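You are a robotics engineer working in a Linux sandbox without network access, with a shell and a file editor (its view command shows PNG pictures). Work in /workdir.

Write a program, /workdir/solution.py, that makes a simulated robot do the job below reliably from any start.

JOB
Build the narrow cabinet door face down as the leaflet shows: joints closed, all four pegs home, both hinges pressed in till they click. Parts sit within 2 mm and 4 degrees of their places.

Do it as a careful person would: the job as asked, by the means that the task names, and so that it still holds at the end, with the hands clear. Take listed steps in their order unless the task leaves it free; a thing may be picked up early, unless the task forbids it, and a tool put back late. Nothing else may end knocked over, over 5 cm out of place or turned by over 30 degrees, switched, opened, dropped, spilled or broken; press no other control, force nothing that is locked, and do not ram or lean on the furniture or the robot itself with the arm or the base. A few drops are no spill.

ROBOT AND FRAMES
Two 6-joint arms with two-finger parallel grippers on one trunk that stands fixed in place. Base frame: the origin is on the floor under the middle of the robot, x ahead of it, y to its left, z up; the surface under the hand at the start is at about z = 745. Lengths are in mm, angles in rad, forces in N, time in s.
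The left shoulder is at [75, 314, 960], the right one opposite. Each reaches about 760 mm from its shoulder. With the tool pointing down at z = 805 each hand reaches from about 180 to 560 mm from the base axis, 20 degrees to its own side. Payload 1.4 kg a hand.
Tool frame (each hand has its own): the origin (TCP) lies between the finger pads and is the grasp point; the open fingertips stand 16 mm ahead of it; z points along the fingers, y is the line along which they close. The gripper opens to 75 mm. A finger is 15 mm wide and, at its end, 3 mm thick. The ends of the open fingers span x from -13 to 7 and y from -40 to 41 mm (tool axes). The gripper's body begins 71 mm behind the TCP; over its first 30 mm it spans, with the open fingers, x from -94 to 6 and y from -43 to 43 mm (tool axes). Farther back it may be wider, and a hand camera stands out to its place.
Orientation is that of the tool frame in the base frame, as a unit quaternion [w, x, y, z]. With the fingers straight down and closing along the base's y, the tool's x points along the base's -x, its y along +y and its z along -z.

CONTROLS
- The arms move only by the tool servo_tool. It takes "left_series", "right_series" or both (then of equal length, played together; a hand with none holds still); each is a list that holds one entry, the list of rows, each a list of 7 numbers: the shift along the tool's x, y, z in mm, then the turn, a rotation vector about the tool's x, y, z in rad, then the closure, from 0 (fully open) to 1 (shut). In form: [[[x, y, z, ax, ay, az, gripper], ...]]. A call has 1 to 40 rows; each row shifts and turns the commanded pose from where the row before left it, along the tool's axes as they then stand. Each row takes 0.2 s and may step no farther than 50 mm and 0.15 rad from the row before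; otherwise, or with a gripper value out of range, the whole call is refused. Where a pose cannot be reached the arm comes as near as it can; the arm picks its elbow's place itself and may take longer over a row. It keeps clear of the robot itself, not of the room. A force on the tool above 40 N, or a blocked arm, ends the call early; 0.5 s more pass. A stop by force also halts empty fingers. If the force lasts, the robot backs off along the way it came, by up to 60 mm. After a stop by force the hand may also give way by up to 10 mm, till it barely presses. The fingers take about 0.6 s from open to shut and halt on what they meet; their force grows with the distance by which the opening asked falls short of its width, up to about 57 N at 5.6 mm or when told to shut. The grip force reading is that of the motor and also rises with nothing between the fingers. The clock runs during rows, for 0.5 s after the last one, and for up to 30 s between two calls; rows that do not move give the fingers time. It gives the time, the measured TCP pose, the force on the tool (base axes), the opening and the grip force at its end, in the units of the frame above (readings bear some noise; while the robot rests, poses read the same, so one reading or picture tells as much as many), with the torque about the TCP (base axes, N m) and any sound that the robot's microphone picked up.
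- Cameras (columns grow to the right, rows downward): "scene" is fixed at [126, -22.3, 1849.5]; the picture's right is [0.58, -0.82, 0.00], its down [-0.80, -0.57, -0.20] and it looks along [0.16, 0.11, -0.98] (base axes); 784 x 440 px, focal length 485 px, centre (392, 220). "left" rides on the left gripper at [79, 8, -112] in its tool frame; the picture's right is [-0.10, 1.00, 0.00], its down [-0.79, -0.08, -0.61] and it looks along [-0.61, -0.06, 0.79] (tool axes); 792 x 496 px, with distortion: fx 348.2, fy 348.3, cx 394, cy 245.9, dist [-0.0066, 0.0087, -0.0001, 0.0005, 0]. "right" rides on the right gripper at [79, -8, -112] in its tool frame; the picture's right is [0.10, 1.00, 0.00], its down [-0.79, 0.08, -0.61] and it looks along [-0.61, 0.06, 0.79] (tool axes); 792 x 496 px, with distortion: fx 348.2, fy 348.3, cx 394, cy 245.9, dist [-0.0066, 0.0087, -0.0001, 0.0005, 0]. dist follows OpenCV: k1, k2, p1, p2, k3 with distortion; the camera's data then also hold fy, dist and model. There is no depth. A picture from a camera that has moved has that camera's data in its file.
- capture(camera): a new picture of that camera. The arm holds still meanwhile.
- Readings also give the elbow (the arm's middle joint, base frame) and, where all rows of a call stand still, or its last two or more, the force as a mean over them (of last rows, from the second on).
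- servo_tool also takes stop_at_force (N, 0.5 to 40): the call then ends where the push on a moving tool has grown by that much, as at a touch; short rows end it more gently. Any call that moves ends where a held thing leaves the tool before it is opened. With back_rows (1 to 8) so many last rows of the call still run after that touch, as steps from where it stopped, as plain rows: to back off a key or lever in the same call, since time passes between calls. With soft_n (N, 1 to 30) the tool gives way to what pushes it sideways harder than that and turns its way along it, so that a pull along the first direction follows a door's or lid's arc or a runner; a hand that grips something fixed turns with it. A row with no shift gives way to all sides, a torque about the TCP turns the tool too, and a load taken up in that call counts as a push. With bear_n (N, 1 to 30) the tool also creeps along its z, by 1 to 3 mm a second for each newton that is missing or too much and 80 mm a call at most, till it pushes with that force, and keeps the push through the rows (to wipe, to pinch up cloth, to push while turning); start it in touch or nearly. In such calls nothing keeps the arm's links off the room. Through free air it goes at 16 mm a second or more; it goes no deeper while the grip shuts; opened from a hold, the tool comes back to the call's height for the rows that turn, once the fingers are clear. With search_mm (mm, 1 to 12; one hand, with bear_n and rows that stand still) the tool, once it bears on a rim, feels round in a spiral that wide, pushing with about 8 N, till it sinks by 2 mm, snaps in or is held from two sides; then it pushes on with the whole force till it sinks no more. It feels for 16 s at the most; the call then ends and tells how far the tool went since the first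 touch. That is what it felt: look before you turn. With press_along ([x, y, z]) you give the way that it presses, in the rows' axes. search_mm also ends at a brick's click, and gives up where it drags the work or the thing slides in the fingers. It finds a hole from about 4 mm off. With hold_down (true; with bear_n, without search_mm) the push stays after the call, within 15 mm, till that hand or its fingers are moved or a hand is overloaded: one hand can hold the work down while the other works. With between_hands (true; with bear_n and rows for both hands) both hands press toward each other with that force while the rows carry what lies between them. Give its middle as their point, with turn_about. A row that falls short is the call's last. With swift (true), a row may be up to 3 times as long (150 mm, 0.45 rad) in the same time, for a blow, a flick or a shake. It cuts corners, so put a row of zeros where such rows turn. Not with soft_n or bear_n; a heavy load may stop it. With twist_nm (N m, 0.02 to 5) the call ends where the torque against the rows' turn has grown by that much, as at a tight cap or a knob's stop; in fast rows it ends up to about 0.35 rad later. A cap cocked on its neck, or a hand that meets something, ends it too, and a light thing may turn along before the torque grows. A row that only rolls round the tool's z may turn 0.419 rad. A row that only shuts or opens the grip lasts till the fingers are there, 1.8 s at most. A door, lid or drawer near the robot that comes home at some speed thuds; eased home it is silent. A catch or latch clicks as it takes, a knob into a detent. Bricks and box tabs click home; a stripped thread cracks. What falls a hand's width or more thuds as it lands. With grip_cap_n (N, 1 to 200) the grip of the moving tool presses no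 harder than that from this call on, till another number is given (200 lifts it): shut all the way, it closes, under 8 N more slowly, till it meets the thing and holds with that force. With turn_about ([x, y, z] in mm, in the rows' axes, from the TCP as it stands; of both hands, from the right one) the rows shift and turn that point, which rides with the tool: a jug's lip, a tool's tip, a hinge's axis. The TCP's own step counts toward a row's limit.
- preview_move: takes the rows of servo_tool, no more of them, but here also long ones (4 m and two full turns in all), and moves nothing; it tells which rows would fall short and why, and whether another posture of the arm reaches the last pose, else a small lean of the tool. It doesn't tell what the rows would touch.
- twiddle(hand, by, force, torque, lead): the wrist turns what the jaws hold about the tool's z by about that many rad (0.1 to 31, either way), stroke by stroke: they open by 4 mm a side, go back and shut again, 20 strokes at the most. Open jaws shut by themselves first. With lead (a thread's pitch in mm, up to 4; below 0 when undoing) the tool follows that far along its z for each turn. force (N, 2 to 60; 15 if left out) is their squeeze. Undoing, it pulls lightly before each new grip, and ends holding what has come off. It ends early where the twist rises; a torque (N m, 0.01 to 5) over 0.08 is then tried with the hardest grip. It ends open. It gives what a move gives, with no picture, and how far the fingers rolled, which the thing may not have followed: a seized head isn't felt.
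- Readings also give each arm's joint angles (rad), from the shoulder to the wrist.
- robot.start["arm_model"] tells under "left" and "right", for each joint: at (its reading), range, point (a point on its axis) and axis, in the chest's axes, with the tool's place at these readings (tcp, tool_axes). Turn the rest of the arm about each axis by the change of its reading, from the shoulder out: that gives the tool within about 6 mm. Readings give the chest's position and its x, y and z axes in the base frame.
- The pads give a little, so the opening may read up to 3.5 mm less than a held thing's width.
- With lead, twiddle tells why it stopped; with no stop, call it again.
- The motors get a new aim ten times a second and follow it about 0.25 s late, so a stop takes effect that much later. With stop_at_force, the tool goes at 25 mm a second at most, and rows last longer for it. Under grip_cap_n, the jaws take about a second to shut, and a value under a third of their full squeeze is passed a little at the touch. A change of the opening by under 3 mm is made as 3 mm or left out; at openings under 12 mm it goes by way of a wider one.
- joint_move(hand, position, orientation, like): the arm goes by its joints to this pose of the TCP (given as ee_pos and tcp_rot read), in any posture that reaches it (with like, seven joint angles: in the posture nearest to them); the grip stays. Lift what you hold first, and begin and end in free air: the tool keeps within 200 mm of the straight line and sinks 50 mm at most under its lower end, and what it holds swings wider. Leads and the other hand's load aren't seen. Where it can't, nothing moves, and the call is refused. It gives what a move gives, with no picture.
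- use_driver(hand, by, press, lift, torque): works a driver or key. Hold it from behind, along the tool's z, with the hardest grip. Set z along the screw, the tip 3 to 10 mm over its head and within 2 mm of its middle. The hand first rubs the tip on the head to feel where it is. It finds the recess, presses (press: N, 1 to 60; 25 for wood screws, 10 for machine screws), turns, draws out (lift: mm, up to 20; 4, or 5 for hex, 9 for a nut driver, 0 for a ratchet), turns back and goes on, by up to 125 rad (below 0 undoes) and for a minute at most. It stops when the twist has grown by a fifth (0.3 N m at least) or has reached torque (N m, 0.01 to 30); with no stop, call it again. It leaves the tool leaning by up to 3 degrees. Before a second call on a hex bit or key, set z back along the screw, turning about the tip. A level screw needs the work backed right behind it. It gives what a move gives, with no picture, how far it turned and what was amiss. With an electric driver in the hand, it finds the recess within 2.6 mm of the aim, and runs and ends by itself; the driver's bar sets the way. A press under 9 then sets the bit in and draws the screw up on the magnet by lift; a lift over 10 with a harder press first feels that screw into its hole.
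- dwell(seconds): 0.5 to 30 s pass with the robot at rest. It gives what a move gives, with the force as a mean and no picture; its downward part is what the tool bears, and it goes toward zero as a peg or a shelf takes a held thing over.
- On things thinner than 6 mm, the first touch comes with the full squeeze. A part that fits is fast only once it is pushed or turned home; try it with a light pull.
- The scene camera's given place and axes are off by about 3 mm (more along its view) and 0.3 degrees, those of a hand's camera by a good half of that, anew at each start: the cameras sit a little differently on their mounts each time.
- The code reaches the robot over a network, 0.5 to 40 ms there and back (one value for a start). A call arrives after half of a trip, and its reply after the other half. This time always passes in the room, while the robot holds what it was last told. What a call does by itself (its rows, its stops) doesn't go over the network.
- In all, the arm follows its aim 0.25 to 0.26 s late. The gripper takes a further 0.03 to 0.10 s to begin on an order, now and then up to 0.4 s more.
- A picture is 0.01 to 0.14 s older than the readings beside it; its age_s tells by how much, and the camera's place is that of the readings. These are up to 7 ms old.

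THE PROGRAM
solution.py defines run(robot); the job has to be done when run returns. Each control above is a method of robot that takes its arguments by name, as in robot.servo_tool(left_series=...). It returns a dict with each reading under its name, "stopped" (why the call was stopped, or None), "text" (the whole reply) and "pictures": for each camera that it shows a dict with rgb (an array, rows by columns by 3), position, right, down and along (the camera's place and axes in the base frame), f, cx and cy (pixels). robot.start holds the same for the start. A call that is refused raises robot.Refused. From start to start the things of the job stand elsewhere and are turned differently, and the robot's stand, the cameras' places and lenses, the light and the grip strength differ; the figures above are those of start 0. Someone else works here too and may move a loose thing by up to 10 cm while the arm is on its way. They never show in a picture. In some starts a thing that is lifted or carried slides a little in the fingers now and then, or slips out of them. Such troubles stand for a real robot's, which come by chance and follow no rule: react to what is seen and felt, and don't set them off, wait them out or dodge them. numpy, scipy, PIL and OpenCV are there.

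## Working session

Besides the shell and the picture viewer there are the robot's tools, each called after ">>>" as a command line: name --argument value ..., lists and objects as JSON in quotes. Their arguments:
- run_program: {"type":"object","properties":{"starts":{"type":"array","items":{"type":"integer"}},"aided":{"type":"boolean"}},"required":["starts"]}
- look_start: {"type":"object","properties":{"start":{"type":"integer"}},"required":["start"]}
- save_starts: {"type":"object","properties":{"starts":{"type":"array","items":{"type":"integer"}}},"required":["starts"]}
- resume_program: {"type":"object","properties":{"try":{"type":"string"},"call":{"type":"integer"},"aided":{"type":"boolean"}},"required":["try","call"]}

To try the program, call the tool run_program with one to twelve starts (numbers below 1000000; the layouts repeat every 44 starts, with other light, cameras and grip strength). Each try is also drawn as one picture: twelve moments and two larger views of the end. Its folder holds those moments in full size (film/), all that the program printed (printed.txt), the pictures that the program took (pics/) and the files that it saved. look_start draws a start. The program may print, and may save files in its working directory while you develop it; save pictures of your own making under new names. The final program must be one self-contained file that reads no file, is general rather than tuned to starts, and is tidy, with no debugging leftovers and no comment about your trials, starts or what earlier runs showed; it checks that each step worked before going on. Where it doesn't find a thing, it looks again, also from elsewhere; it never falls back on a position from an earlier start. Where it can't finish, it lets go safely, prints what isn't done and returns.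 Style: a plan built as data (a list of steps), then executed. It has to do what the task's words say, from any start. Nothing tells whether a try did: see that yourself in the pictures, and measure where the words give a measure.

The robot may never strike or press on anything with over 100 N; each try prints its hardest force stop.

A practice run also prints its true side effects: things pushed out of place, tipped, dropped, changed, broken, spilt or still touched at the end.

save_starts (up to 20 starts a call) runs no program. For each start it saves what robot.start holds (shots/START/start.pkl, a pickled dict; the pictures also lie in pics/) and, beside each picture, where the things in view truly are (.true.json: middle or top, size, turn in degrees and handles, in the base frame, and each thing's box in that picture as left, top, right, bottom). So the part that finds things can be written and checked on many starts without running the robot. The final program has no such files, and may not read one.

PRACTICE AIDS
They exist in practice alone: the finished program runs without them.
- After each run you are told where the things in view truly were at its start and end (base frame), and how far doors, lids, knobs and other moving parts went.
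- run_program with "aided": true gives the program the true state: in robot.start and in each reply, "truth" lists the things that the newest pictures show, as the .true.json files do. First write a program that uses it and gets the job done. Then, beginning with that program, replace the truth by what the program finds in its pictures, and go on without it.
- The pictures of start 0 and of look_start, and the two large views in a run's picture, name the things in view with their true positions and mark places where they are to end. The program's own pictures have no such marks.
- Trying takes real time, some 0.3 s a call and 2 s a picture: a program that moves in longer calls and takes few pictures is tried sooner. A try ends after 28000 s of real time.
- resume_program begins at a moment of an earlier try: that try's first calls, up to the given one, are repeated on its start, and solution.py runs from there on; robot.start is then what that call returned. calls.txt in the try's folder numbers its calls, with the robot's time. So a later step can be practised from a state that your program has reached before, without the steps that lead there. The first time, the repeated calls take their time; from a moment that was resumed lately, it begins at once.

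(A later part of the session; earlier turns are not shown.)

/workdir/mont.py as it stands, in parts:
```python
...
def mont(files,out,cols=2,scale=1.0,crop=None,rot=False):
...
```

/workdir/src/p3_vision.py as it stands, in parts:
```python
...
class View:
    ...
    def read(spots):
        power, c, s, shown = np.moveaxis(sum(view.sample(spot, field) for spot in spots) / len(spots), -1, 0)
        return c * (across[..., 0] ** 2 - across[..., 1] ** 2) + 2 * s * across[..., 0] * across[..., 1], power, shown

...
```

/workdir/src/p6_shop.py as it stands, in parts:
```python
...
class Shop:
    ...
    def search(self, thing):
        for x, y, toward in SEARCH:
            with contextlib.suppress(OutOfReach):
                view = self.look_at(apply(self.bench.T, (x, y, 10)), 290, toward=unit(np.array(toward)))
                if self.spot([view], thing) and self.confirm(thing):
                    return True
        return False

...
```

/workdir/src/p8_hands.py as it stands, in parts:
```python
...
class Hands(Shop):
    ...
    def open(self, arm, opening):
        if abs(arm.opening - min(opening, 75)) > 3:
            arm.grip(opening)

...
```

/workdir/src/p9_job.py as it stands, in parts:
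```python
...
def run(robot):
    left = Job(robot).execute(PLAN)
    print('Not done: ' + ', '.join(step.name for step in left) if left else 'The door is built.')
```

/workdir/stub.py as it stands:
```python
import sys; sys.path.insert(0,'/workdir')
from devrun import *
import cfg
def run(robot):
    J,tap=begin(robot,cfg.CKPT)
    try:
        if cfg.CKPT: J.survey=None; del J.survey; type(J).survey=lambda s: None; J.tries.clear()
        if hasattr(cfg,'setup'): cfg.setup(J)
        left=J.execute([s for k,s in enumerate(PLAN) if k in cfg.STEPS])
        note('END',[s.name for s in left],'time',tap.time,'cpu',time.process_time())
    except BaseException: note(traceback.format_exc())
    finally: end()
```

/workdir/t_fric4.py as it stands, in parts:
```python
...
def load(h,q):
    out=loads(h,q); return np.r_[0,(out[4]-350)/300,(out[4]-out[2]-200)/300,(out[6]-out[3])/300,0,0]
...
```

>>> run_program --starts '[544,545,546,547,548,549,550,551,552,553,554,555]'

```text
start 544: the program ran to its end; ended at 1285 s after 773 calls; force stops 0; side effects: none; picture: runs/054_start544/film.png
truly, at the start (base frame, mm): bored stile middle [557.0, 108.0, 763.0], turned -91.0 degrees; plain stile middle [569.0, 499.0, 763.0], turned 176.0 degrees; door rail middle [362.0, -122.0, 763.0], turned -91.0 degrees; door rail middle [350.0, -18.0, 763.0], turned 169.0 degrees; raised door panel middle [506.0, -176.0, 760.0], turned -91.0 degrees; walnut peg middle [513.0, 389.0, 772.0], turned -91.0 degrees; walnut peg middle [512.0, 344.0, 772.0], turned -91.0 degrees; walnut peg middle [563.0, 388.0, 772.0], turned -91.0 degrees; walnut peg middle [562.0, 343.0, 772.0], turned -91.0 degrees; press-in hinge middle [318.0, 417.0, 766.0], turned 84.0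 degrees; press-in hinge middle [300.0, 125.0, 760.0], turned 89.0 degrees; door layout board middle [544.0, 109.0, 756.0], turned -91.0 degrees
truly, at the end (base frame, mm): bored stile middle [560.0, 112.0, 763.0], turned -92.0 degrees; plain stile middle [460.0, 116.0, 763.0], turned 88.0 degrees; door rail middle [506.0, -10.0, 763.0], turned 88.0 degrees; door rail middle [514.0, 238.0, 763.0], turned -92.0 degrees; raised door panel middle [511.0, 115.0, 760.0], turned -92.0 degrees; walnut peg middle [468.0, -8.0, 775.0], turned -167.0 degrees; walnut peg middle [552.0, 237.0, 775.0], turned -136.0 degrees; walnut peg middle [543.0, -11.0, 775.0], turned -171.0 degrees; walnut peg middle [477.0, 240.0, 775.0], turned -103.0 degrees; press-in hinge middle [561.0, 50.0, 798.0], turned -92.0 degrees; press-in hinge middle [565.0, 174.0, 798.0], turned -92.0 degrees; folded orange t-shirt middle [454.0, -481.0, 774.0], turned -89.0 degrees; folded orange t-shirt middle [462.0, -478.0, 754.0], turned -91.0 degrees; door layout board middle [545.0, 109.0, 756.0], turned -91.0 degrees
The door is built.

start 545: the program ran to its end; ended at 1530 s after 920 calls; force stops 0; side effects: none; picture: runs/054_start545/film.png
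truly, at the start (base frame, mm): bored stile middle [607.0, 12.0, 763.0], turned -92.0 degrees; plain stile middle [512.0, 380.0, 763.0], turned -2.0 degrees; door rail middle [381.0, -127.0, 763.0], turned 145.0 degrees; door rail middle [351.0, -291.0, 763.0], turned -10.0 degrees; raised door panel middle [555.0, -272.0, 760.0], turned -92.0 degrees; walnut peg middle [615.0, 292.0, 772.0], turned -92.0 degrees; press-in hinge middle [404.0, 276.0, 790.0], turned -92.0 degrees; press-in hinge middle [484.0, 274.0, 790.0], turned -92.0 degrees; folded orange t-shirt middle [504.0, -581.0, 774.0], turned -89.0 degrees; folded orange t-shirt middle [512.0, -578.0, 754.0], turned -91.0 degrees
truly, at the end (base frame, mm): bored stile middle [603.0, 11.0, 763.0], turned -93.0 degrees; plain stile middle [503.0, 16.0, 763.0], turned 87.0 degrees; door rail middle [559.0, 137.0, 763.0], turned -93.0 degrees; door rail middle [547.0, -111.0, 763.0], turned 87.0 degrees; raised door panel middle [551.0, 14.0, 760.0], turned -93.0 degrees; walnut peg middle [584.0, -113.0, 775.0], turned -82.0 degrees; walnut peg middle [596.0, 135.0, 775.0], turned -59.0 degrees; walnut peg middle [521.0, 139.0, 775.0], turned -82.0 degrees; press-in hinge middle [603.0, -51.0, 798.0], turned -93.0 degrees; press-in hinge middle [608.0, 72.0, 798.0], turned -93.0 degrees; folded orange t-shirt middle [504.0, -581.0, 774.0], turned -89.0 degrees; folded orange t-shirt middle [512.0, -578.0, 754.0], turned -91.0 degrees
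The door is built.

start 546: the program ran to its end; ended at 1369 s after 803 calls; force stops 0; side effects: none; picture: runs/054_start546/film.png
truly, at the start (base frame, mm): bored stile middle [558.0, -1.0, 763.0], turned -90.0 degrees; plain stile middle [453.0, 364.0, 763.0], turned 0.0 degrees; door rail middle [388.0, -78.0, 763.0], turned 86.0 degrees; door rail middle [294.0, -137.0, 763.0], turned -180.0 degrees; raised door panel middle [513.0, -286.0, 760.0], turned -90.0 degrees; walnut peg middle [508.0, 279.0, 772.0], turned -90.0 degrees; walnut peg middle [508.0, 234.0, 772.0], turned -90.0 degrees; walnut peg middle [558.0, 279.0, 772.0], turned -90.0 degrees; walnut peg middle [558.0, 234.0, 772.0], turned -90.0 degrees; press-in hinge middle [333.0, 278.0, 766.0], turned -25.0 degrees; press-in hinge middle [456.0, 257.0, 766.0], turned -18.0 degrees; door layout board middle [545.0, -1.0, 756.0], turned -90.0 degrees; cabinet door leaflet middle [709.0, -1.0, 887.0], turned -90.0 degrees
truly, at the end (base frame, mm): bored stile middle [564.0, 4.0, 763.0], turned -90.0 degrees; plain stile middle [464.0, 4.0, 763.0], turned 90.0 degrees; door rail middle [514.0, 128.0, 763.0], turned -90.0 degrees; door rail middle [513.0, -120.0, 763.0], turned 90.0 degrees; raised door panel middle [514.0, 3.0, 760.0], turned -90.0 degrees; walnut peg middle [475.0, -120.0, 775.0], turned -148.0 degrees; walnut peg middle [552.0, 128.0, 775.0], turned -47.0 degrees; walnut peg middle [551.0, -120.0, 775.0], turned -148.0 degrees; walnut peg middle [476.0, 128.0, 775.0], turned -144.0 degrees; press-in hinge middle [566.0, -58.0, 798.0], turned -90.0 degrees; press-in hinge middle [567.0, 66.0, 798.0], turned -90.0 degrees; folded orange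 t-shirt middle [454.0, -581.0, 774.0], turned -89.0 degrees; folded orange t-shirt middle [462.0, -578.0, 754.0], turned -91.0 degrees
Setback: the rail is not where it was
Setback: the left arm was stopped: stopped in row 18 (left hand): the held thing left the tool; the commanded pose is now the measured one
Setback: the peg is not between the fingers
Setback: the left arm was stopped: stopped in row 7 (left hand): the held thing left the tool; the commanded pose is now the measured one
The door is built.

start 547: the program ran to its end; ended at 1622 s after 1000 calls; force stops 0; side effects: none; picture: runs/054_start547/film.png
truly, at the start (base frame, mm): bored stile middle [550.0, -4.0, 763.0], turned -90.0 degrees; plain stile middle [446.0, 361.0, 763.0], turned 0.0 degrees; door rail middle [341.0, -199.0, 763.0], turned -151.0 degrees; door rail middle [360.0, -339.0, 763.0], turned 90.0 degrees; raised door panel middle [505.0, -289.0, 760.0], turned -90.0 degrees; walnut peg middle [501.0, 276.0, 772.0], turned -90.0 degrees; walnut peg middle [501.0, 231.0, 772.0], turned -90.0 degrees; walnut peg middle [551.0, 276.0, 772.0], turned -90.0 degrees; press-in hinge middle [473.0, 450.0, 753.0], turned -165.0 degrees; press-in hinge middle [383.0, 285.0, 766.0], turned 168.0 degrees; door layout board middle [538.0, -4.0, 756.0], turned -90.0 degrees
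truly, at the end (base frame, mm): bored stile middle [557.0, -3.0, 763.0], turned -90.0 degrees; plain stile middle [457.0, -3.0, 763.0], turned 90.0 degrees; door rail middle [507.0, 121.0, 763.0], turned -90.0 degrees; door rail middle [507.0, -127.0, 763.0], turned 90.0 degrees; raised door panel middle [508.0, -3.0, 760.0], turned -90.0 degrees; walnut peg middle [544.0, -127.0, 775.0], turned -78.0 degrees; walnut peg middle [545.0, 121.0, 775.0], turned -53.0 degrees; walnut peg middle [469.0, 121.0, 775.0], turned -124.0 degrees; walnut peg middle [469.0, -127.0, 775.0], turned -88.0 degrees; press-in hinge middle [560.0, -65.0, 798.0], turned -90.0 degrees; press-in hinge middle [560.0, 59.0, 798.0], turned -90.0 degrees; folded orange t-shirt middle [454.0, -581.0, 774.0], turned -89.0 degrees; folded orange t-shirt middle [462.0, -578.0, 754.0], turned -91.0 degrees
Setback: the panel lies where no grip takes it to its place
Setback: the left arm was stopped: stopped in row 6 (left hand): the held thing left the tool; the commanded pose is now the measured one
Setback: the left arm was stopped: stopped in row 13 (left hand): the held thing left the tool; the commanded pose is now the measured one
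Setback: the hinge is not safe in the hand
The door is built.

start 548: the program ran to its end; ended at 1313 s after 772 calls; force stops 0; side effects: none; picture: runs/054_start548/film.png
truly, at the start (base frame, mm): bored stile middle [559.0, 7.0, 763.0], turned -89.0 degrees; plain stile middle [594.0, 355.0, 763.0], turned -4.0 degrees; door rail middle [349.0, -75.0, 763.0], turned -94.0 degrees; door rail middle [372.0, -330.0, 763.0], turned 91.0 degrees; raised door panel middle [516.0, -279.0, 760.0], turned -89.0 degrees; walnut peg middle [506.0, 286.0, 772.0], turned -89.0 degrees; walnut peg middle [506.0, 241.0, 772.0], turned -89.0 degrees; walnut peg middle [556.0, 287.0, 772.0], turned -89.0 degrees; walnut peg middle [556.0, 242.0, 772.0], turned -89.0 degrees; press-in hinge middle [374.0, 253.0, 766.0], turned -52.0 degrees; press-in hinge middle [371.0, 369.0, 766.0], turned 134.0 degrees; door layout board middle [546.0, 7.0, 756.0], turned -89.0 degrees
truly, at the end (base frame, mm): bored stile middle [564.0, 10.0, 763.0], turned -90.0 degrees; plain stile middle [463.0, 10.0, 763.0], turned 90.0 degrees; door rail middle [512.0, 134.0, 763.0], turned -90.0 degrees; door rail middle [514.0, -114.0, 763.0], turned 90.0 degrees; raised door panel middle [514.0, 10.0, 760.0], turned 90.0 degrees; walnut peg middle [475.0, 134.0, 775.0], turned -124.0 degrees; walnut peg middle [551.0, 134.0, 775.0], turned -40.0 degrees; walnut peg middle [552.0, -114.0, 775.0], turned -79.0 degrees; walnut peg middle [476.0, -114.0, 775.0], turned -89.0 degrees; press-in hinge middle [566.0, 72.0, 798.0], turned -90.0 degrees; press-in hinge middle [567.0, -52.0, 798.0], turned -89.0 degrees; folded orange t-shirt middle [454.0, -581.0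, 774.0], turned -89.0 degrees; folded orange t-shirt middle [462.0, -578.0, 754.0], turned -91.0 degrees
Setback: the rail is not where it was
The door is built.

start 549: the program ran to its end; ended at 1407 s after 832 calls; force stops 0; side effects: none; picture: runs/054_start549/film.png
truly, at the start (base frame, mm): bored stile middle [550.0, -4.0, 763.0], turned -90.0 degrees; plain stile middle [481.0, 383.0, 763.0], turned -14.0 degrees; door rail middle [332.0, -178.0, 763.0], turned -46.0 degrees; door rail middle [322.0, -302.0, 763.0], turned -61.0 degrees; raised door panel middle [505.0, -289.0, 760.0], turned -90.0 degrees; walnut peg middle [501.0, 276.0, 772.0], turned -90.0 degrees; walnut peg middle [501.0, 231.0, 772.0], turned -90.0 degrees; walnut peg middle [551.0, 276.0, 772.0], turned -90.0 degrees; walnut peg middle [551.0, 231.0, 772.0], turned -90.0 degrees; press-in hinge middle [276.0, 144.0, 760.0], turned -92.0 degrees; press-in hinge middle [354.0, 254.0, 766.0], turned -9.0 degrees; door layout board middle [538.0, -4.0, 756.0], turned -90.0 degrees; cabinet door leaflet middle [701.0, -4.0, 887.0], turned -90.0 degrees
truly, at the end (base frame, mm): bored stile middle [556.0, -2.0, 763.0], turned -90.0 degrees; plain stile middle [456.0, -2.0, 763.0], turned 90.0 degrees; door rail middle [506.0, 123.0, 763.0], turned -90.0 degrees; door rail middle [506.0, -125.0, 763.0], turned 90.0 degrees; raised door panel middle [506.0, -1.0, 760.0], turned 90.0 degrees; walnut peg middle [469.0, 122.0, 775.0], turned -101.0 degrees; walnut peg middle [544.0, 123.0, 775.0], turned -43.0 degrees; walnut peg middle [544.0, -126.0, 775.0], turned -76.0 degrees; walnut peg middle [468.0, -126.0, 775.0], turned -89.0 degrees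; press-in hinge middle [559.0, -64.0, 798.0], turned -90.0 degrees; press-in hinge middle [559.0, 60.0, 798.0], turned -90.0 degrees; folded orange t-shirt middle [454.0, -581.0, 774.0], turned -89.0 degrees; folded orange t-shirt middle [462.0, -578.0, 754.0], turned -91.0 degrees
The door is built.

start 550: the program ran to its end; ended at 1171 s after 703 calls; force stops 0; side effects: none; picture: runs/054_start550/film.png
truly, at the start (base frame, mm): bored stile middle [501.0, 96.0, 763.0], turned -90.0 degrees; plain stile middle [466.0, 486.0, 763.0], turned -178.0 degrees; door rail middle [299.0, -16.0, 763.0], turned 139.0 degrees; door rail middle [304.0, -182.0, 763.0], turned -161.0 degrees; raised door panel middle [455.0, -189.0, 760.0], turned -90.0 degrees; walnut peg middle [451.0, 376.0, 772.0], turned -90.0 degrees; walnut peg middle [451.0, 331.0, 772.0], turned -90.0 degrees; walnut peg middle [501.0, 376.0, 772.0], turned -90.0 degrees; walnut peg middle [501.0, 331.0, 772.0], turned -90.0 degrees; press-in hinge middle [242.0, 381.0, 765.0], turned -111.0 degrees; press-in hinge middle [373.0, 367.0, 766.0], turned -52.0 degrees; door layout board middle [488.0, 96.0, 756.0], turned -90.0 degrees; cabinet door leaflet middle [651.0, 96.0, 887.0], turned -90.0 degrees
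truly, at the end (base frame, mm): bored stile middle [506.0, 92.0, 763.0], turned -90.0 degrees; plain stile middle [406.0, 93.0, 763.0], turned 90.0 degrees; door rail middle [456.0, 216.0, 763.0], turned -90.0 degrees; door rail middle [456.0, -32.0, 763.0], turned 90.0 degrees; raised door panel middle [456.0, 92.0, 760.0], turned -90.0 degrees; walnut peg middle [418.0, 217.0, 775.0], turned -105.0 degrees; walnut peg middle [494.0, 216.0, 775.0], turned 90.0 degrees; walnut peg middle [494.0, -32.0, 775.0], turned -164.0 degrees; walnut peg middle [418.0, -31.0, 775.0], turned -89.0 degrees; press-in hinge middle [509.0, 30.0, 798.0], turned -90.0 degrees; press-in hinge middle [509.0, 154.0, 798.0], turned -90.0 degrees; folded orange t-shirt middle [404.0, -481.0, 774.0], turned -89.0 degrees; folded orange t-shirt middle [412.0, -478.0, 754.0], turned -91.0 degrees; door layout board middle [488.0, 96.0, 756.0], turned -90.0 degrees
Setback: the hinge is not safe in the hand
The door is built.

start 551: the program ran to its end; ended at 1526 s after 855 calls; force stops 0; side effects: none; picture: runs/054_start551/film.png
truly, at the start (base frame, mm): bored stile middle [451.0, 96.0, 763.0], turned -90.0 degrees; plain stile middle [422.0, 501.0, 763.0], turned 169.0 degrees; door rail middle [260.0, -139.0, 763.0], turned -90.0 degrees; door rail middle [237.0, 7.0, 763.0], turned 26.0 degrees; raised door panel middle [405.0, -189.0, 760.0], turned -90.0 degrees; walnut peg middle [401.0, 376.0, 772.0], turned -90.0 degrees; walnut peg middle [401.0, 331.0, 772.0], turned -90.0 degrees; walnut peg middle [451.0, 376.0, 772.0], turned -90.0 degrees; walnut peg middle [451.0, 331.0, 772.0], turned -90.0 degrees; press-in hinge middle [190.0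, 268.0, 760.0], turned 87.0 degrees; press-in hinge middle [332.0, 381.0, 766.0], turned 86.0 degrees; door layout board middle [438.0, 96.0, 756.0], turned -90.0 degrees; cabinet door leaflet middle [601.0, 96.0, 887.0], turned -90.0 degrees
truly, at the end (base frame, mm): bored stile middle [456.0, 99.0, 763.0], turned -90.0 degrees; plain stile middle [356.0, 100.0, 763.0], turned 90.0 degrees; door rail middle [406.0, -25.0, 763.0], turned 90.0 degrees; door rail middle [406.0, 223.0, 763.0], turned -90.0 degrees; raised door panel middle [407.0, 99.0, 760.0], turned -90.0 degrees; walnut peg middle [368.0, -24.0, 775.0], turned 169.0 degrees; walnut peg middle [444.0, 223.0, 775.0], turned -56.0 degrees; walnut peg middle [443.0, -25.0, 775.0], turned 169.0 degrees; walnut peg middle [368.0, 224.0, 775.0], turned -170.0 degrees; press-in hinge middle [459.0, 37.0, 798.0], turned -90.0 degrees; press-in hinge middle [459.0, 161.0, 798.0], turned -90.0 degrees; folded orange t-shirt middle [354.0, -481.0, 774.0], turned -89.0 degrees; folded orange t-shirt middle [362.0, -478.0, 754.0], turned -91.0 degrees; door layout board middle [438.0, 96.0, 756.0], turned -90.0 degrees; cabinet door leaflet middle [601.0, 96.0, 887.0], turned -90.0 degrees
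The door is built.

start 552: the program ran to its end; ended at 1389 s after 829 calls; force stops 0; side effects: none; picture: runs/054_start552/film.png
truly, at the start (base frame, mm): bored stile middle [501.0, 96.0, 763.0], turned -90.0 degrees; plain stile middle [396.0, 461.0, 763.0], turned 0.0 degrees; door rail middle [295.0, -12.0, 763.0], turned -178.0 degrees; door rail middle [271.0, -200.0, 763.0], turned 131.0 degrees; raised door panel middle [455.0, -189.0, 760.0], turned -90.0 degrees; walnut peg middle [451.0, 376.0, 772.0], turned -90.0 degrees; walnut peg middle [451.0, 331.0, 772.0], turned -90.0 degrees; walnut peg middle [501.0, 376.0, 772.0], turned -90.0 degrees; walnut peg middle [501.0, 331.0, 772.0], turned -90.0 degrees; press-in hinge middle [267.0, 381.0, 766.0], turned 146.0 degrees; press-in hinge middle [370.0, 354.0, 790.0], turned -90.0 degrees; door layout board middle [488.0, 96.0, 756.0], turned -90.0 degrees; cabinet door leaflet middle [651.0, 96.0, 887.0], turned -90.0 degrees
truly, at the end (base frame, mm): bored stile middle [506.0, 98.0, 763.0], turned -90.0 degrees; plain stile middle [405.0, 98.0, 763.0], turned 90.0 degrees; door rail middle [455.0, 223.0, 763.0], turned -90.0 degrees; door rail middle [456.0, -25.0, 763.0], turned 90.0 degrees; raised door panel middle [455.0, 99.0, 760.0], turned -91.0 degrees; walnut peg middle [417.0, 222.0, 775.0], turned 37.0 degrees; walnut peg middle [493.0, 222.0, 775.0], turned -86.0 degrees; walnut peg middle [494.0, -26.0, 775.0], turned -169.0 degrees; walnut peg middle [418.0, -26.0, 775.0], turned -81.0 degrees; press-in hinge middle [508.0, 160.0, 798.0], turned -90.0 degrees; press-in hinge middle [509.0, 36.0, 798.0], turned -90.0 degrees; folded orange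 t-shirt middle [404.0, -481.0, 774.0], turned -89.0 degrees; folded orange t-shirt middle [412.0, -478.0, 754.0], turned -91.0 degrees; door layout board middle [488.0, 96.0, 756.0], turned -90.0 degrees
Setback: the left arm was stopped: stopped in row 7 (left hand): the held thing left the tool; the commanded pose is now the measured one
The door is built.

start 553: the program ran to its end; ended at 1331 s after 785 calls; force stops 0; side effects: none; picture: runs/054_start553/film.png
truly, at the start (base frame, mm): bored stile middle [601.0, 96.0, 763.0], turned -90.0 degrees; plain stile middle [496.0, 461.0, 763.0], turned 0.0 degrees; door rail middle [382.0, -84.0, 763.0], turned -170.0 degrees; door rail middle [368.0, -236.0, 763.0], turned -171.0 degrees; raised door panel middle [555.0, -189.0, 760.0], turned -90.0 degrees; walnut peg middle [551.0, 376.0, 772.0], turned -90.0 degrees; walnut peg middle [551.0, 331.0, 772.0], turned -90.0 degrees; walnut peg middle [601.0, 376.0, 772.0], turned -90.0 degrees; walnut peg middle [601.0, 331.0, 772.0], turned -90.0 degrees; press-in hinge middle [391.0, 394.0, 766.0], turned -179.0 degrees; press-in hinge middle [491.0, 389.0, 766.0], turned 20.0 degrees; folded orange t-shirt middle [504.0, -481.0, 774.0], turned -89.0 degrees; folded orange t-shirt middle [512.0, -478.0, 754.0], turned -91.0 degrees; door layout board middle [588.0, 96.0, 756.0], turned -90.0 degrees
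truly, at the end (base frame, mm): bored stile middle [601.0, 100.0, 763.0], turned -91.0 degrees; plain stile middle [501.0, 101.0, 763.0], turned 89.0 degrees; door rail middle [553.0, 225.0, 763.0], turned -91.0 degrees; door rail middle [549.0, -23.0, 763.0], turned 89.0 degrees; raised door panel middle [551.0, 101.0, 760.0], turned 90.0 degrees; walnut peg middle [511.0, -23.0, 775.0], turned -122.0 degrees; walnut peg middle [590.0, 225.0, 775.0], turned -102.0 degrees; walnut peg middle [515.0, 225.0, 775.0], turned -125.0 degrees; press-in hinge middle [605.0, 162.0, 798.0], turned -91.0 degrees; press-in hinge middle [603.0, 38.0, 798.0], turned -91.0 degrees; folded orange t-shirt middle [504.0, -481.0, 774.0], turned -89.0 degrees; folded orange t-shirt middle [512.0, -478.0, 754.0], turned -91.0 degrees
Setback: the rail is not where it was
Setback: the left arm was stopped: stopped in row 8 (left hand): the held thing left the tool; the commanded pose is now the measured one
The door is built.

start 554: the program ran to its end; ended at 1301 s after 790 calls; force stops 0; side effects: none; picture: runs/054_start554/film.png
truly, at the start (base frame, mm): bored stile middle [556.0, 3.0, 763.0], turned -90.0 degrees; plain stile middle [453.0, 368.0, 763.0], turned 0.0 degrees; door rail middle [339.0, -183.0, 763.0], turned -116.0 degrees; door rail middle [365.0, -331.0, 763.0], turned 90.0 degrees; raised door panel middle [510.0, -282.0, 760.0], turned -90.0 degrees; walnut peg middle [507.0, 283.0, 772.0], turned -90.0 degrees; walnut peg middle [507.0, 238.0, 772.0], turned -90.0 degrees; walnut peg middle [557.0, 283.0, 772.0], turned -90.0 degrees; walnut peg middle [557.0, 238.0, 772.0], turned -90.0 degrees; press-in hinge middle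 [292.0, 259.0, 765.0], turned -48.0 degrees; press-in hinge middle [427.0, 262.0, 790.0], turned -90.0 degrees; door layout board middle [544.0, 3.0, 756.0], turned -90.0 degrees; cabinet door leaflet middle [707.0, 2.0, 887.0], turned -90.0 degrees
truly, at the end (base frame, mm): bored stile middle [562.0, 3.0, 763.0], turned -90.0 degrees; plain stile middle [462.0, 4.0, 763.0], turned 90.0 degrees; door rail middle [513.0, 128.0, 763.0], turned -90.0 degrees; door rail middle [512.0, -120.0, 763.0], turned 90.0 degrees; raised door panel middle [513.0, 4.0, 760.0], turned -91.0 degrees; walnut peg middle [551.0, 127.0, 775.0], turned -45.0 degrees; walnut peg middle [475.0, 128.0, 775.0], turned -105.0 degrees; press-in hinge middle [565.0, -59.0, 798.0], turned -90.0 degrees; press-in hinge middle [566.0, 65.0, 798.0], turned -91.0 degrees; folded orange t-shirt middle [454.0, -581.0, 774.0], turned -89.0 degrees; folded orange t-shirt middle [462.0, -578.0, 754.0], turned -91.0 degrees
Setback: the right arm was stopped: stopped in row 12 (right hand): the held thing left the tool; the commanded pose is now the measured one
The door is built.

start 555: the program ran to its end; ended at 1126 s after 699 calls; force stops 0; side effects: none; picture: runs/054_start555/film.png
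truly, at the start (base frame, mm): bored stile middle [500.0, -54.0, 763.0], turned -90.0 degrees; plain stile middle [396.0, 311.0, 763.0], turned 0.0 degrees; door rail middle [287.0, -264.0, 763.0], turned -52.0 degrees; door rail middle [286.0, -123.0, 763.0], turned -111.0 degrees; raised door panel middle [455.0, -339.0, 760.0], turned -90.0 degrees; walnut peg middle [451.0, 226.0, 772.0], turned -90.0 degrees; walnut peg middle [451.0, 181.0, 772.0], turned -90.0 degrees; walnut peg middle [501.0, 226.0, 772.0], turned -90.0 degrees; walnut peg middle [501.0, 181.0, 772.0], turned -90.0 degrees; press-in hinge middle [290.0, 204.0, 790.0], turned -90.0 degrees; press-in hinge middle [370.0, 204.0, 790.0], turned -90.0 degrees; door layout board middle [488.0, -54.0, 756.0], turned -90.0 degrees; cabinet door leaflet middle [651.0, -54.0, 887.0], turned -90.0 degrees
truly, at the end (base frame, mm): bored stile middle [506.0, -50.0, 763.0], turned -90.0 degrees; plain stile middle [406.0, -51.0, 763.0], turned 90.0 degrees; door rail middle [456.0, -174.0, 763.0], turned 90.0 degrees; door rail middle [456.0, 74.0, 763.0], turned -90.0 degrees; raised door panel middle [456.0, -50.0, 760.0], turned 90.0 degrees; walnut peg middle [419.0, 74.0, 775.0], turned -136.0 degrees; walnut peg middle [494.0, -174.0, 775.0], turned -168.0 degrees; walnut peg middle [419.0, -175.0, 775.0], turned 167.0 degrees; walnut peg middle [494.0, 74.0, 775.0], turned -58.0 degrees; press-in hinge middle [509.0, -112.0, 798.0], turned -90.0 degrees; press-in hinge middle [509.0, 12.0, 798.0], turned -90.0 degrees; folded orange t-shirt middle [404.0, -631.0, 774.0], turned -89.0 degrees; folded orange t-shirt middle [412.0, -628.0, 754.0], turned -91.0 degrees; door layout board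 middle [488.0, -54.0, 756.0], turned -90.0 degrees
The door is built.
```

```bash
cd /workdir; cp -r src old/src_054; ls runs/054_start545/film; ls runs/054_start545/pics | tail -4; ls runs/054_start553/pics | tail -2; ls runs/054_start554/pics | tail -2; cat mont.py
```

```text
00_0s.png
01_49s.png
02_122s.png
03_177s.png
04_256s.png
05_364s.png
06_506s.png
07_696s.png
08_959s.png
09_1126s.png
10_1317s.png
11_1530s.png
958_left.json
958_left.png
974_left.json
974_left.png
835_left.json
835_left.png
839_left.json
839_left.png
import cv2,sys,numpy as np
def mont(files,out,cols=2,scale=1.0,crop=None,rot=False):
    ims=[]
    for f in files:
        im=cv2.imread(f) if isinstance(f,str) else f
        if crop: im=im[crop[1]:crop[3],crop[0]:crop[2]]
        if rot: im=im[::-1,::-1].copy()
        if scale!=1: im=cv2.resize(im,None,fx=scale,fy=scale,interpolation=cv2.INTER_CUBIC if scale>1 else cv2.INTER_AREA)
        if isinstance(f,str): cv2.putText(im,f.split('/')[-1][:-4],(3,14),0,0.5,(0,255,255),1)
        ims.append(im)
    h=max(i.shape[0] for i in ims);w=max(i.shape[1] for i in ims)
    ims=[cv2.copyMakeBorder(i,0,h-i.shape[0],0,w-i.shape[1],0) for i in ims]
    while len(ims)%cols: ims.append(np.zeros_like(ims[0]))
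    cv2.imwrite(out,np.vstack([np.hstack(ims[i:i+cols]) for i in range(0,len(ims),cols)]))
if __name__=='__main__':
    import argparse
    a=argparse.ArgumentParser();a.add_argument('f',nargs='+');a.add_argument('-c',type=int,default=2);a.add_argument('-s',type=float,default=1);a.add_argument('-k');a.add_argument('-o',default='/workdir/v/a.png');a.add_argument('-r',action='store_true')
    a=a.parse_args()
    mont(a.f,a.o,a.c,a.s,[int(x) for x in a.k.split(',')] if a.k else None,a.r)
```

View /workdir/runs/054_start554/film.png

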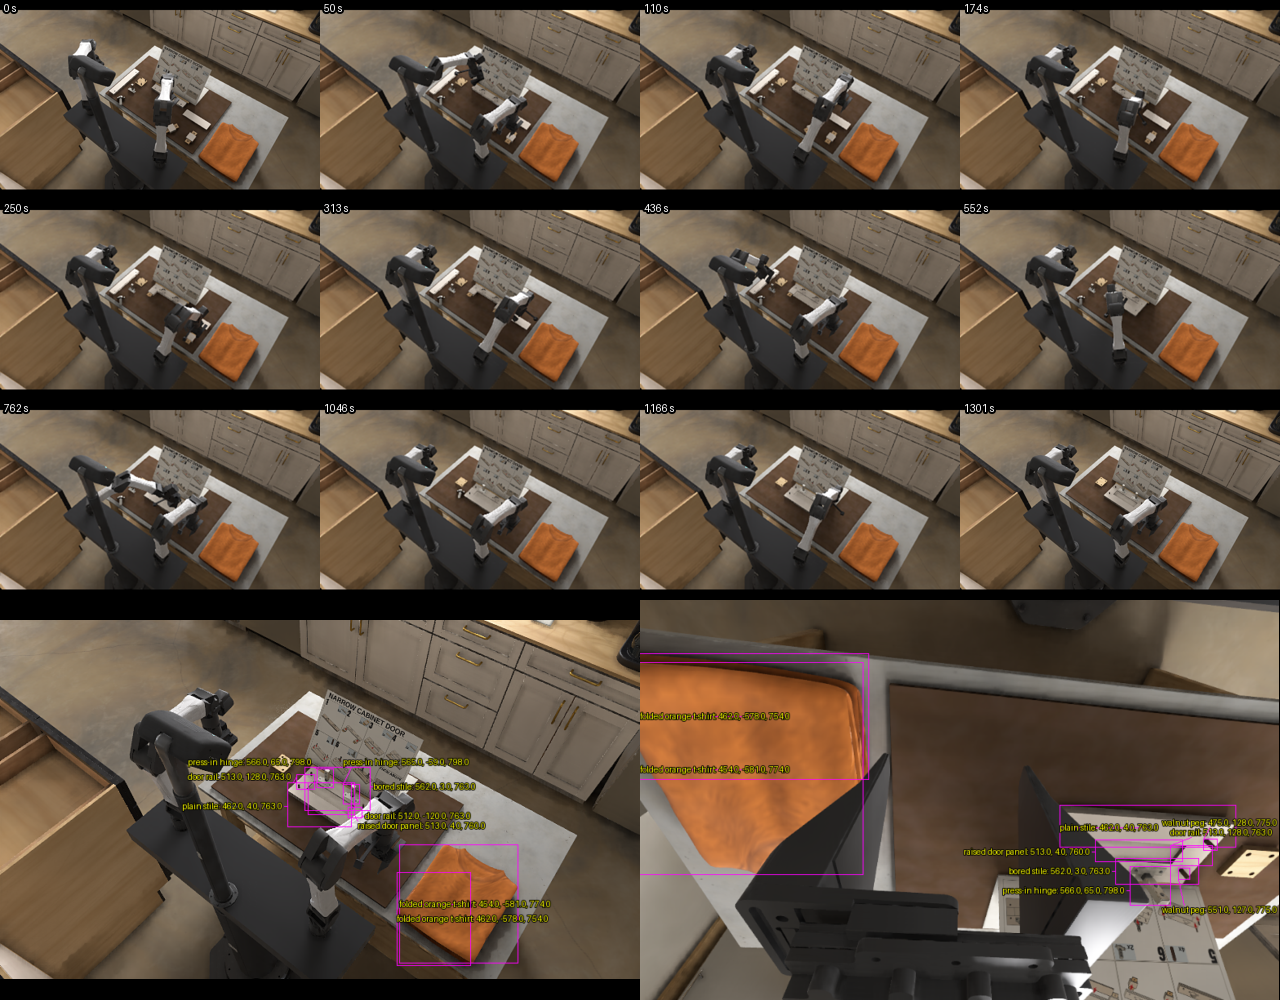

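```bash
cd /workdir; python3 - <<'EOF'
import glob,cv2,re
from mont import mont
ims=[]
for s in (545,553,554):
    f=sorted(glob.glob(f'runs/054_start{s}/pics/*.png'),key=lambda p:int(re.search(r'/(\d+)_[a-z]+.png',p)[1]))
    for p in f[-2:]:
        im=cv2.imread(p)[::-1,::-1].copy(); cv2.putText(im,f'{s} '+p.split('/')[-1],(5,20),0,0.6,(0,255,255),2); ims.append(im)
mont(ims,'v/a.png',2)
EOF
```

```text
(no output)
```

View /workdir/v/a.png

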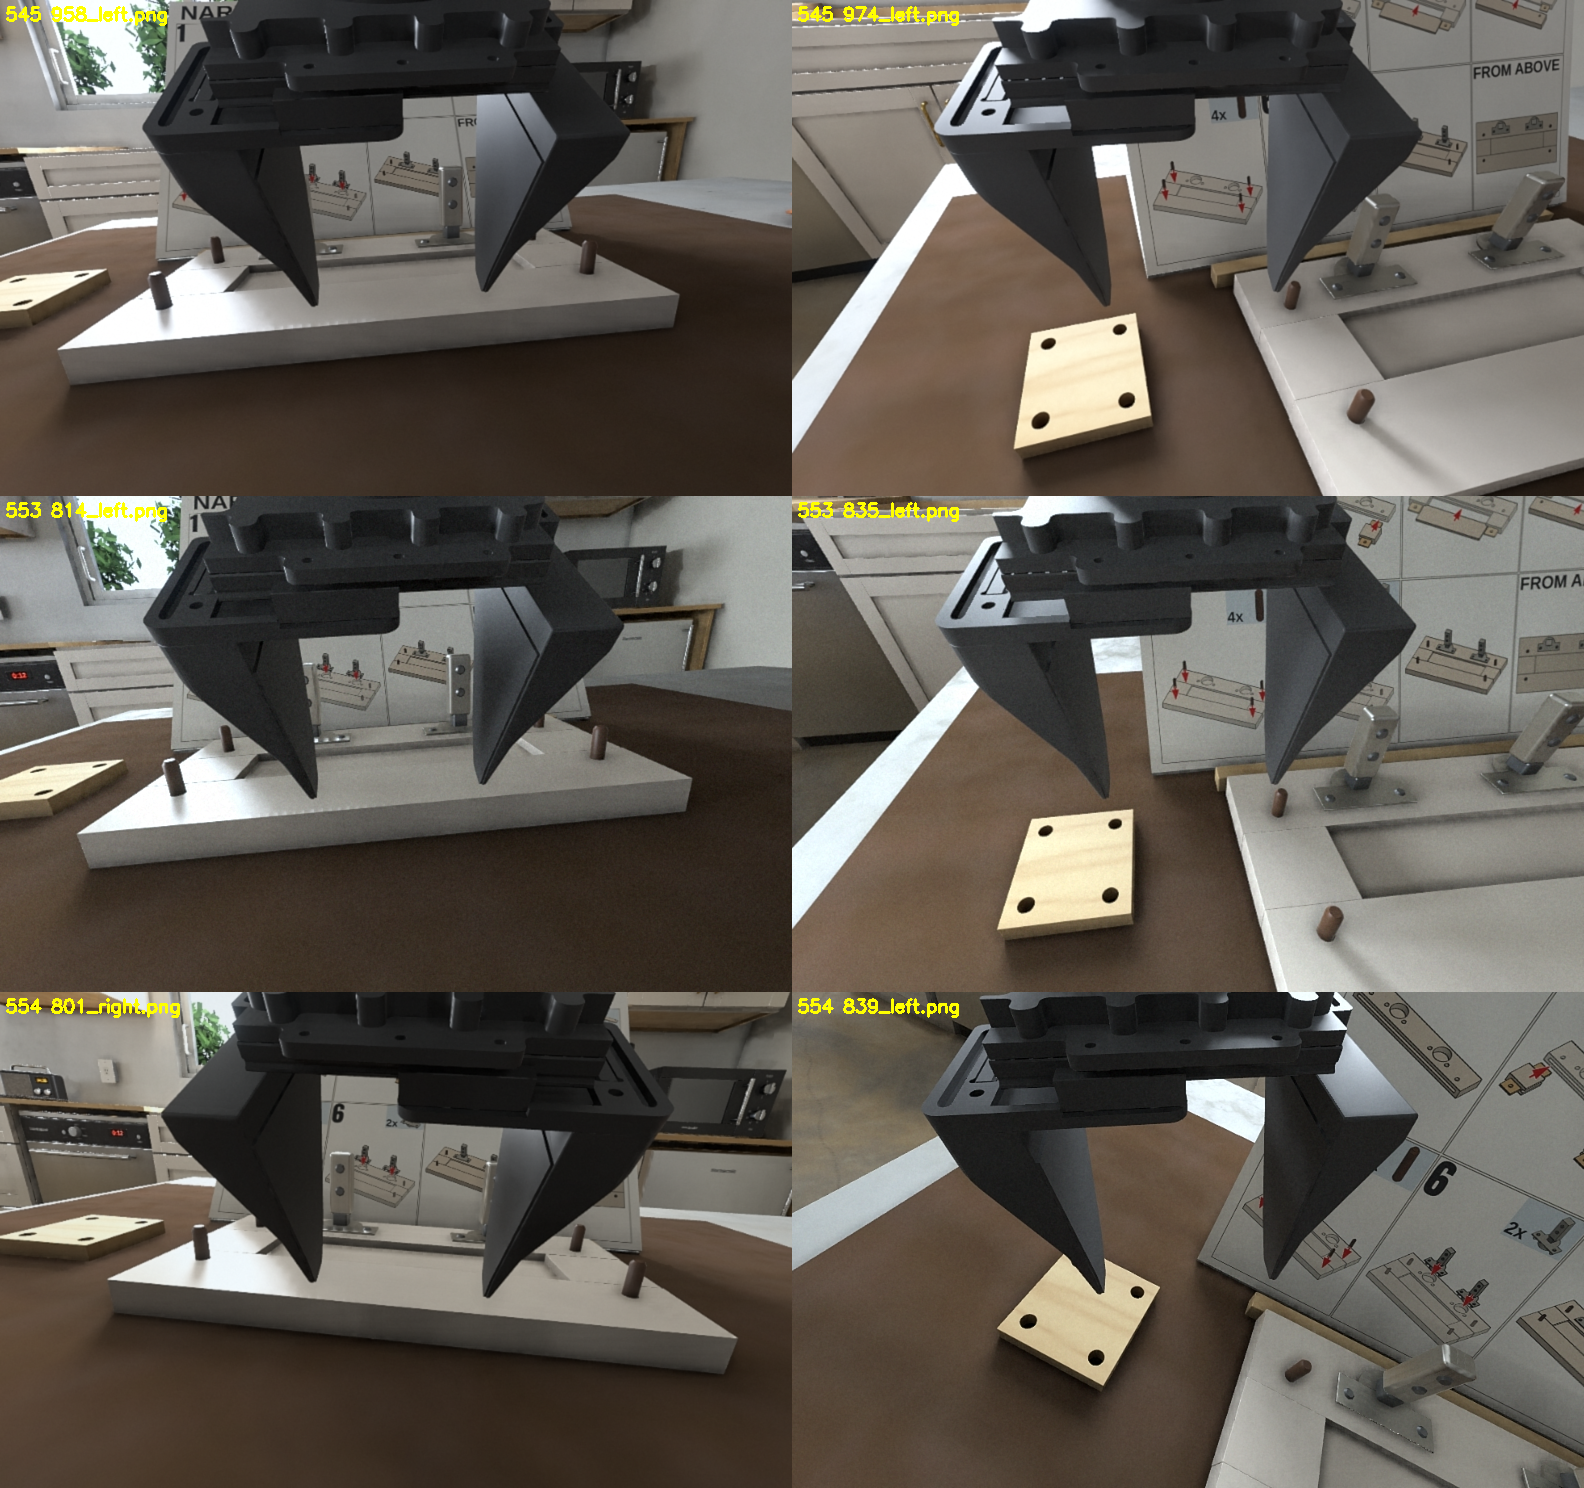

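```bash
cd /workdir; cat > t_pegcheck.py <<'EOF'
"""heights of the four pegs from a clean run's late hand pictures: fit the door, then try each peg height"""
import sys,glob,re,json
sys.path.insert(0,'src')
import builtins; builtins.note=lambda *a:None
from p9_job import *
def views(run):
    f=sorted(glob.glob(f'runs/{run}/pics/*_*.png'),key=lambda p:int(re.search(r'/(\d+)_[a-z]+.png',p)[1]))
    return [p for p in f if 'scene' not in p]
if __name__=='__main__':
    print(open(views(sys.argv[1])[-1][:-3]+'json').read()[:600])
EOF
python3 t_pegcheck.py 054_start553; grep -n "class View" -A32 src/p3_vision.py; grep -n "^def locate" -A16 src/p3_vision.py;  grep -n "^def refine" -A6 src/p3_vision.py
```

```text
{"position": [452.1, 300.0, 946.6], "right": [0.1449, 0.9894, 0.0098], "down": [0.6268, -0.0994, 0.7728], "along": [0.7656, -0.1058, -0.6347], "f": 348.2, "cx": 394.0, "cy": 245.9, "fy": 348.3, "dist": [-0.0066, 0.0087, -0.0001, 0.0005, 0], "model": "radial", "age_s": 0.025}
10:class View:
11-    """A hand camera's picture, with the places of the camera and of the hand that hides a part of it."""
12-
13-    def __init__(self, picture, opening):
14-        self.focal = np.array([picture['f'], picture.get('fy', picture['f'])])
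15-        self.centre = np.array([picture['cx'], picture['cy']])
16-        self.distortion = np.array(picture.get('dist', np.zeros(5)), float)
17-        self.colour = cv2.GaussianBlur(picture['rgb'].astype(np.float32), (0, 0), 0.8)
18-        self.grey = self.colour @ np.float32([0.3, 0.3, 0.4])
19-        self.tint = self.colour @ np.float32([1, 0, -1]) - self.grey * (self.colour.mean((0, 1)) @ np.float32([0.5, 0, -0.5]) / self.grey.mean())
20-        self.slopes = slopes(self.grey, 1.5)
21-        self.hand = hand_body(opening).solids[:3]
22-        self.camera = self.tool = np.eye(4)
23-
24-    @property
25-    def eye(self):
26-        return self.camera[:3, 3]
27-
28-    def project(self, points):
29-        C = apply(inv(self.camera), points)
30-        x, y = C[..., 0] / np.maximum(C[..., 2], 1), C[..., 1] / np.maximum(C[..., 2], 1)
31-        k1, k2, p1, p2, k3 = self.distortion
32-        r = np.minimum(x * x + y * y, 2.5)
33-        g = 1 + r * (k1 + r * (k2 + r * k3))
34-        bent = [x * g + 2 * p1 * x * y + p2 * (r + 2 * x * x), y * g + p1 * (r + 2 * y * y) + 2 * p2 * x * y]
35-        return np.stack(bent, -1) * self.focal + self.centre
36-
37-    def rays(self, pixels):
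38-        K = np.array([[self.focal[0], 0, self.centre[0]], [0, self.focal[1], self.centre[1]], [0, 0, 1]])
39-        flat = cv2.undistortPoints(np.array(pixels, float).reshape(-1, 1, 2), K, self.distortion)[:, 0]
40-        return unit(np.c_[flat, np.ones(len(flat))] @ self.camera[:3, :3].T)
41-
42-    def shows(self, points, others=(), grow=1.5):
208:def locate(view, shape, guesses, spread, reach, others=(), keep=3):
209-    """The best fit of the shape near any of the guessed places."""
210-    matches = [(merit, T, guess) for guess in guesses for merit, T in slide(view, shape, guess, reach, others, min(keep, 3))]
211-    fits = [refine(view, shape, T, guess, spread, others) for _, T, guess in sorted(matches, key=lambda m: -m[0])[:keep]]
212-    return max(fits, key=lambda fit: fit.score, default=Fit(guesses[0]))
213-
214-
215-def sight_mount(start, hand):
216-    """The camera in the tool frame, corrected by where it sees its own fingers."""
217-    opening = start[hand + '_opening']
218-    view = View(start['pictures'][hand], opening)
219-    view.camera, view.hand = inv(forward(hand, read_joints(start, hand))) @ camera_pose(start['pictures'][hand]), []
220-    fingers = Outline([(FINGER_OUTLINE + (0, opening / 2, 0)) * (1, s, 1) for s in (1, -1)])
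221-    spread = variances(2.5, 2.5, 2.5, 0.003, 0.003, 0.003)
222-    fit = locate(view, fingers, [at(-0.55 * d, 0, 0.83 * d) for d in range(-6, 7, 2)], spread, 16, (), 7)
223-    fit = refine(view, fingers, fit.T, np.eye(4), spread, (), (3, 2))
224-    return inv(fit.T) @ view.camera if fit.score > 0.5 else view.camera
159:def refine(view, shape, T, prior, spread, others=(), reaches=(7, 5, 3, 2, 2)):
160-    """Draws the shape from T onto the picture's edges, held to prior by the covariance spread."""
161-    held = np.zeros((7, 7))
162-    held[:6, :6], held[6, 6] = np.linalg.inv(spread), 16.0
163-    bloom = 0.0
164-    for reach in reaches:
165-        index, pixels, normals, signed, shown = contour(view, shape, T, others)
```

```bash
cd /workdir; rm t_pegcheck.py; cat > late.py <<'EOF'
import glob,cv2,re,sys,json,numpy as np
from mont import mont
def late(run,point,n=3,size=130):
    """crops around a point in the last hand pictures that have it near their middle"""
    out=[]
    for p in sorted(glob.glob(f'runs/{run}/pics/*_*.png'),key=lambda p:-int(re.search(r'/(\d+)_[a-z]+.png',p)[1])):
        if 'scene' in p: continue
        c=json.load(open(p[:-3]+'json')); d=np.array(point)-c['position']; z=d@c['along']
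        if not 60<z<280: continue
        u,v=int(c['cx']+c['f']*(d@c['right'])/z),int(c['cy']+c['f']*(d@c['down'])/z)
        if 60<u<730 and 40<v<450:
            im=cv2.copyMakeBorder(cv2.imread(p),200,200,200,200,0)[v+200-size:v+200+size,u+200-size:u+200+size][::-1,::-1].copy()
            cv2.putText(im,run[-3:]+' '+p.split('/')[-1],(3,14),0,0.45,(0,255,255),1); out.append(im)
            if len(out)==n: break
    return out
EOF
python3 - <<'EOF'
from late import *
mont(late('054_start553',(587,-24,782),5)+late('054_start545',(508,-109,782),5)+late('054_start554',(512,-121,782),5),'v/a.png',5,1.2)
EOF
```

```text
(no output)
```

View /workdir/v/a.png

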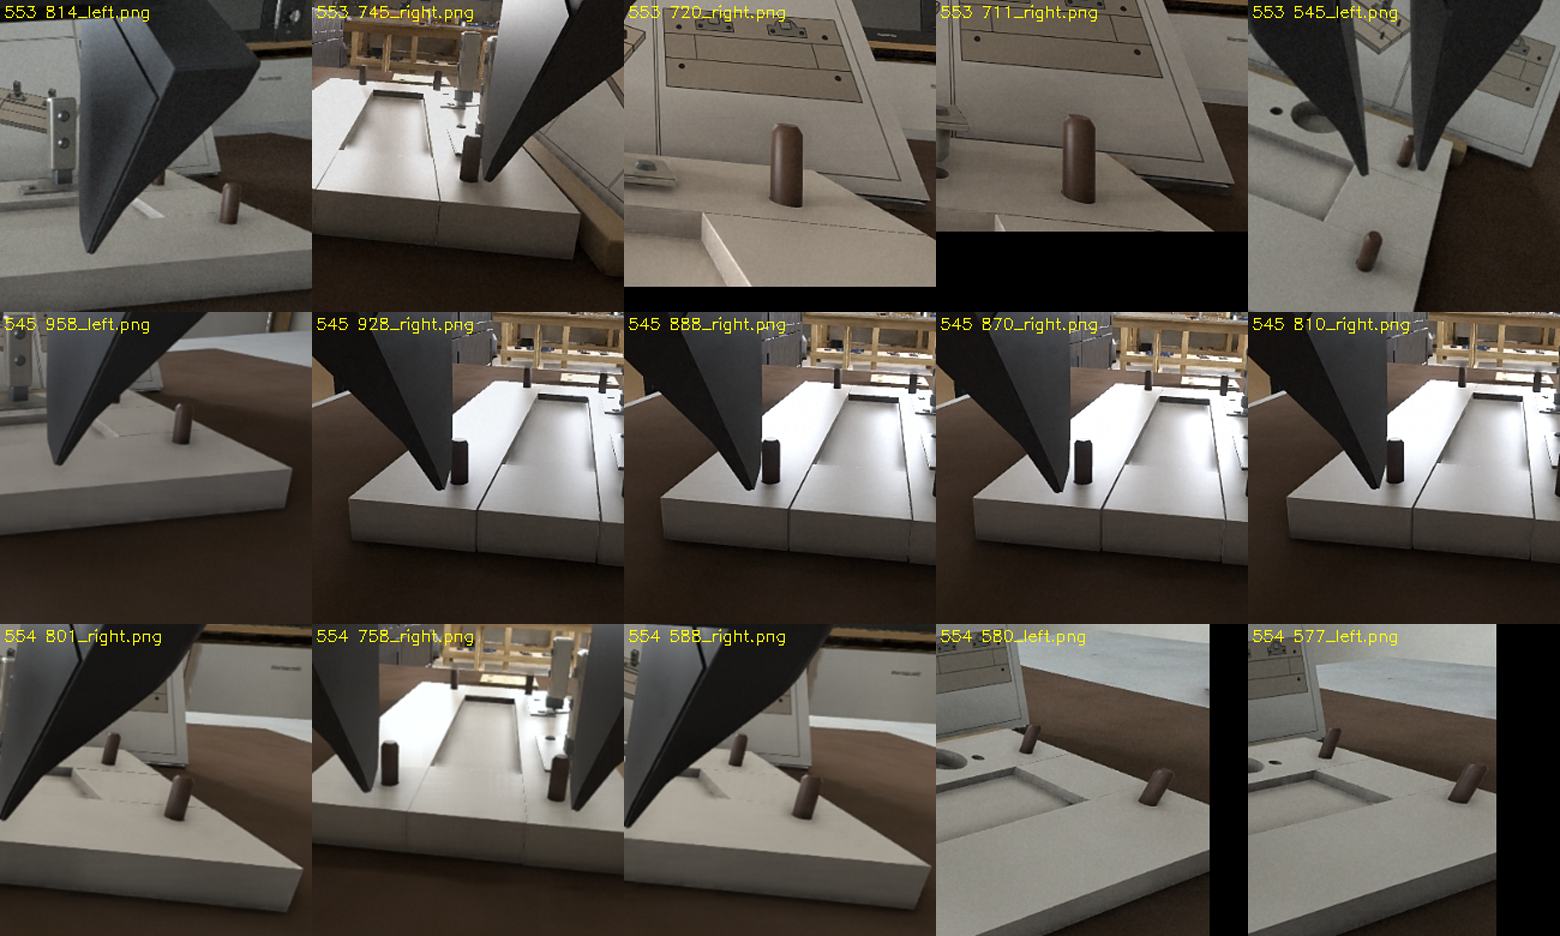

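```bash
cd /workdir; cp solution.py old/solution_054.py; cat cfg.py; cp stub.py solution.py
```

```text
CKPT=None; STEPS=range(12)
```

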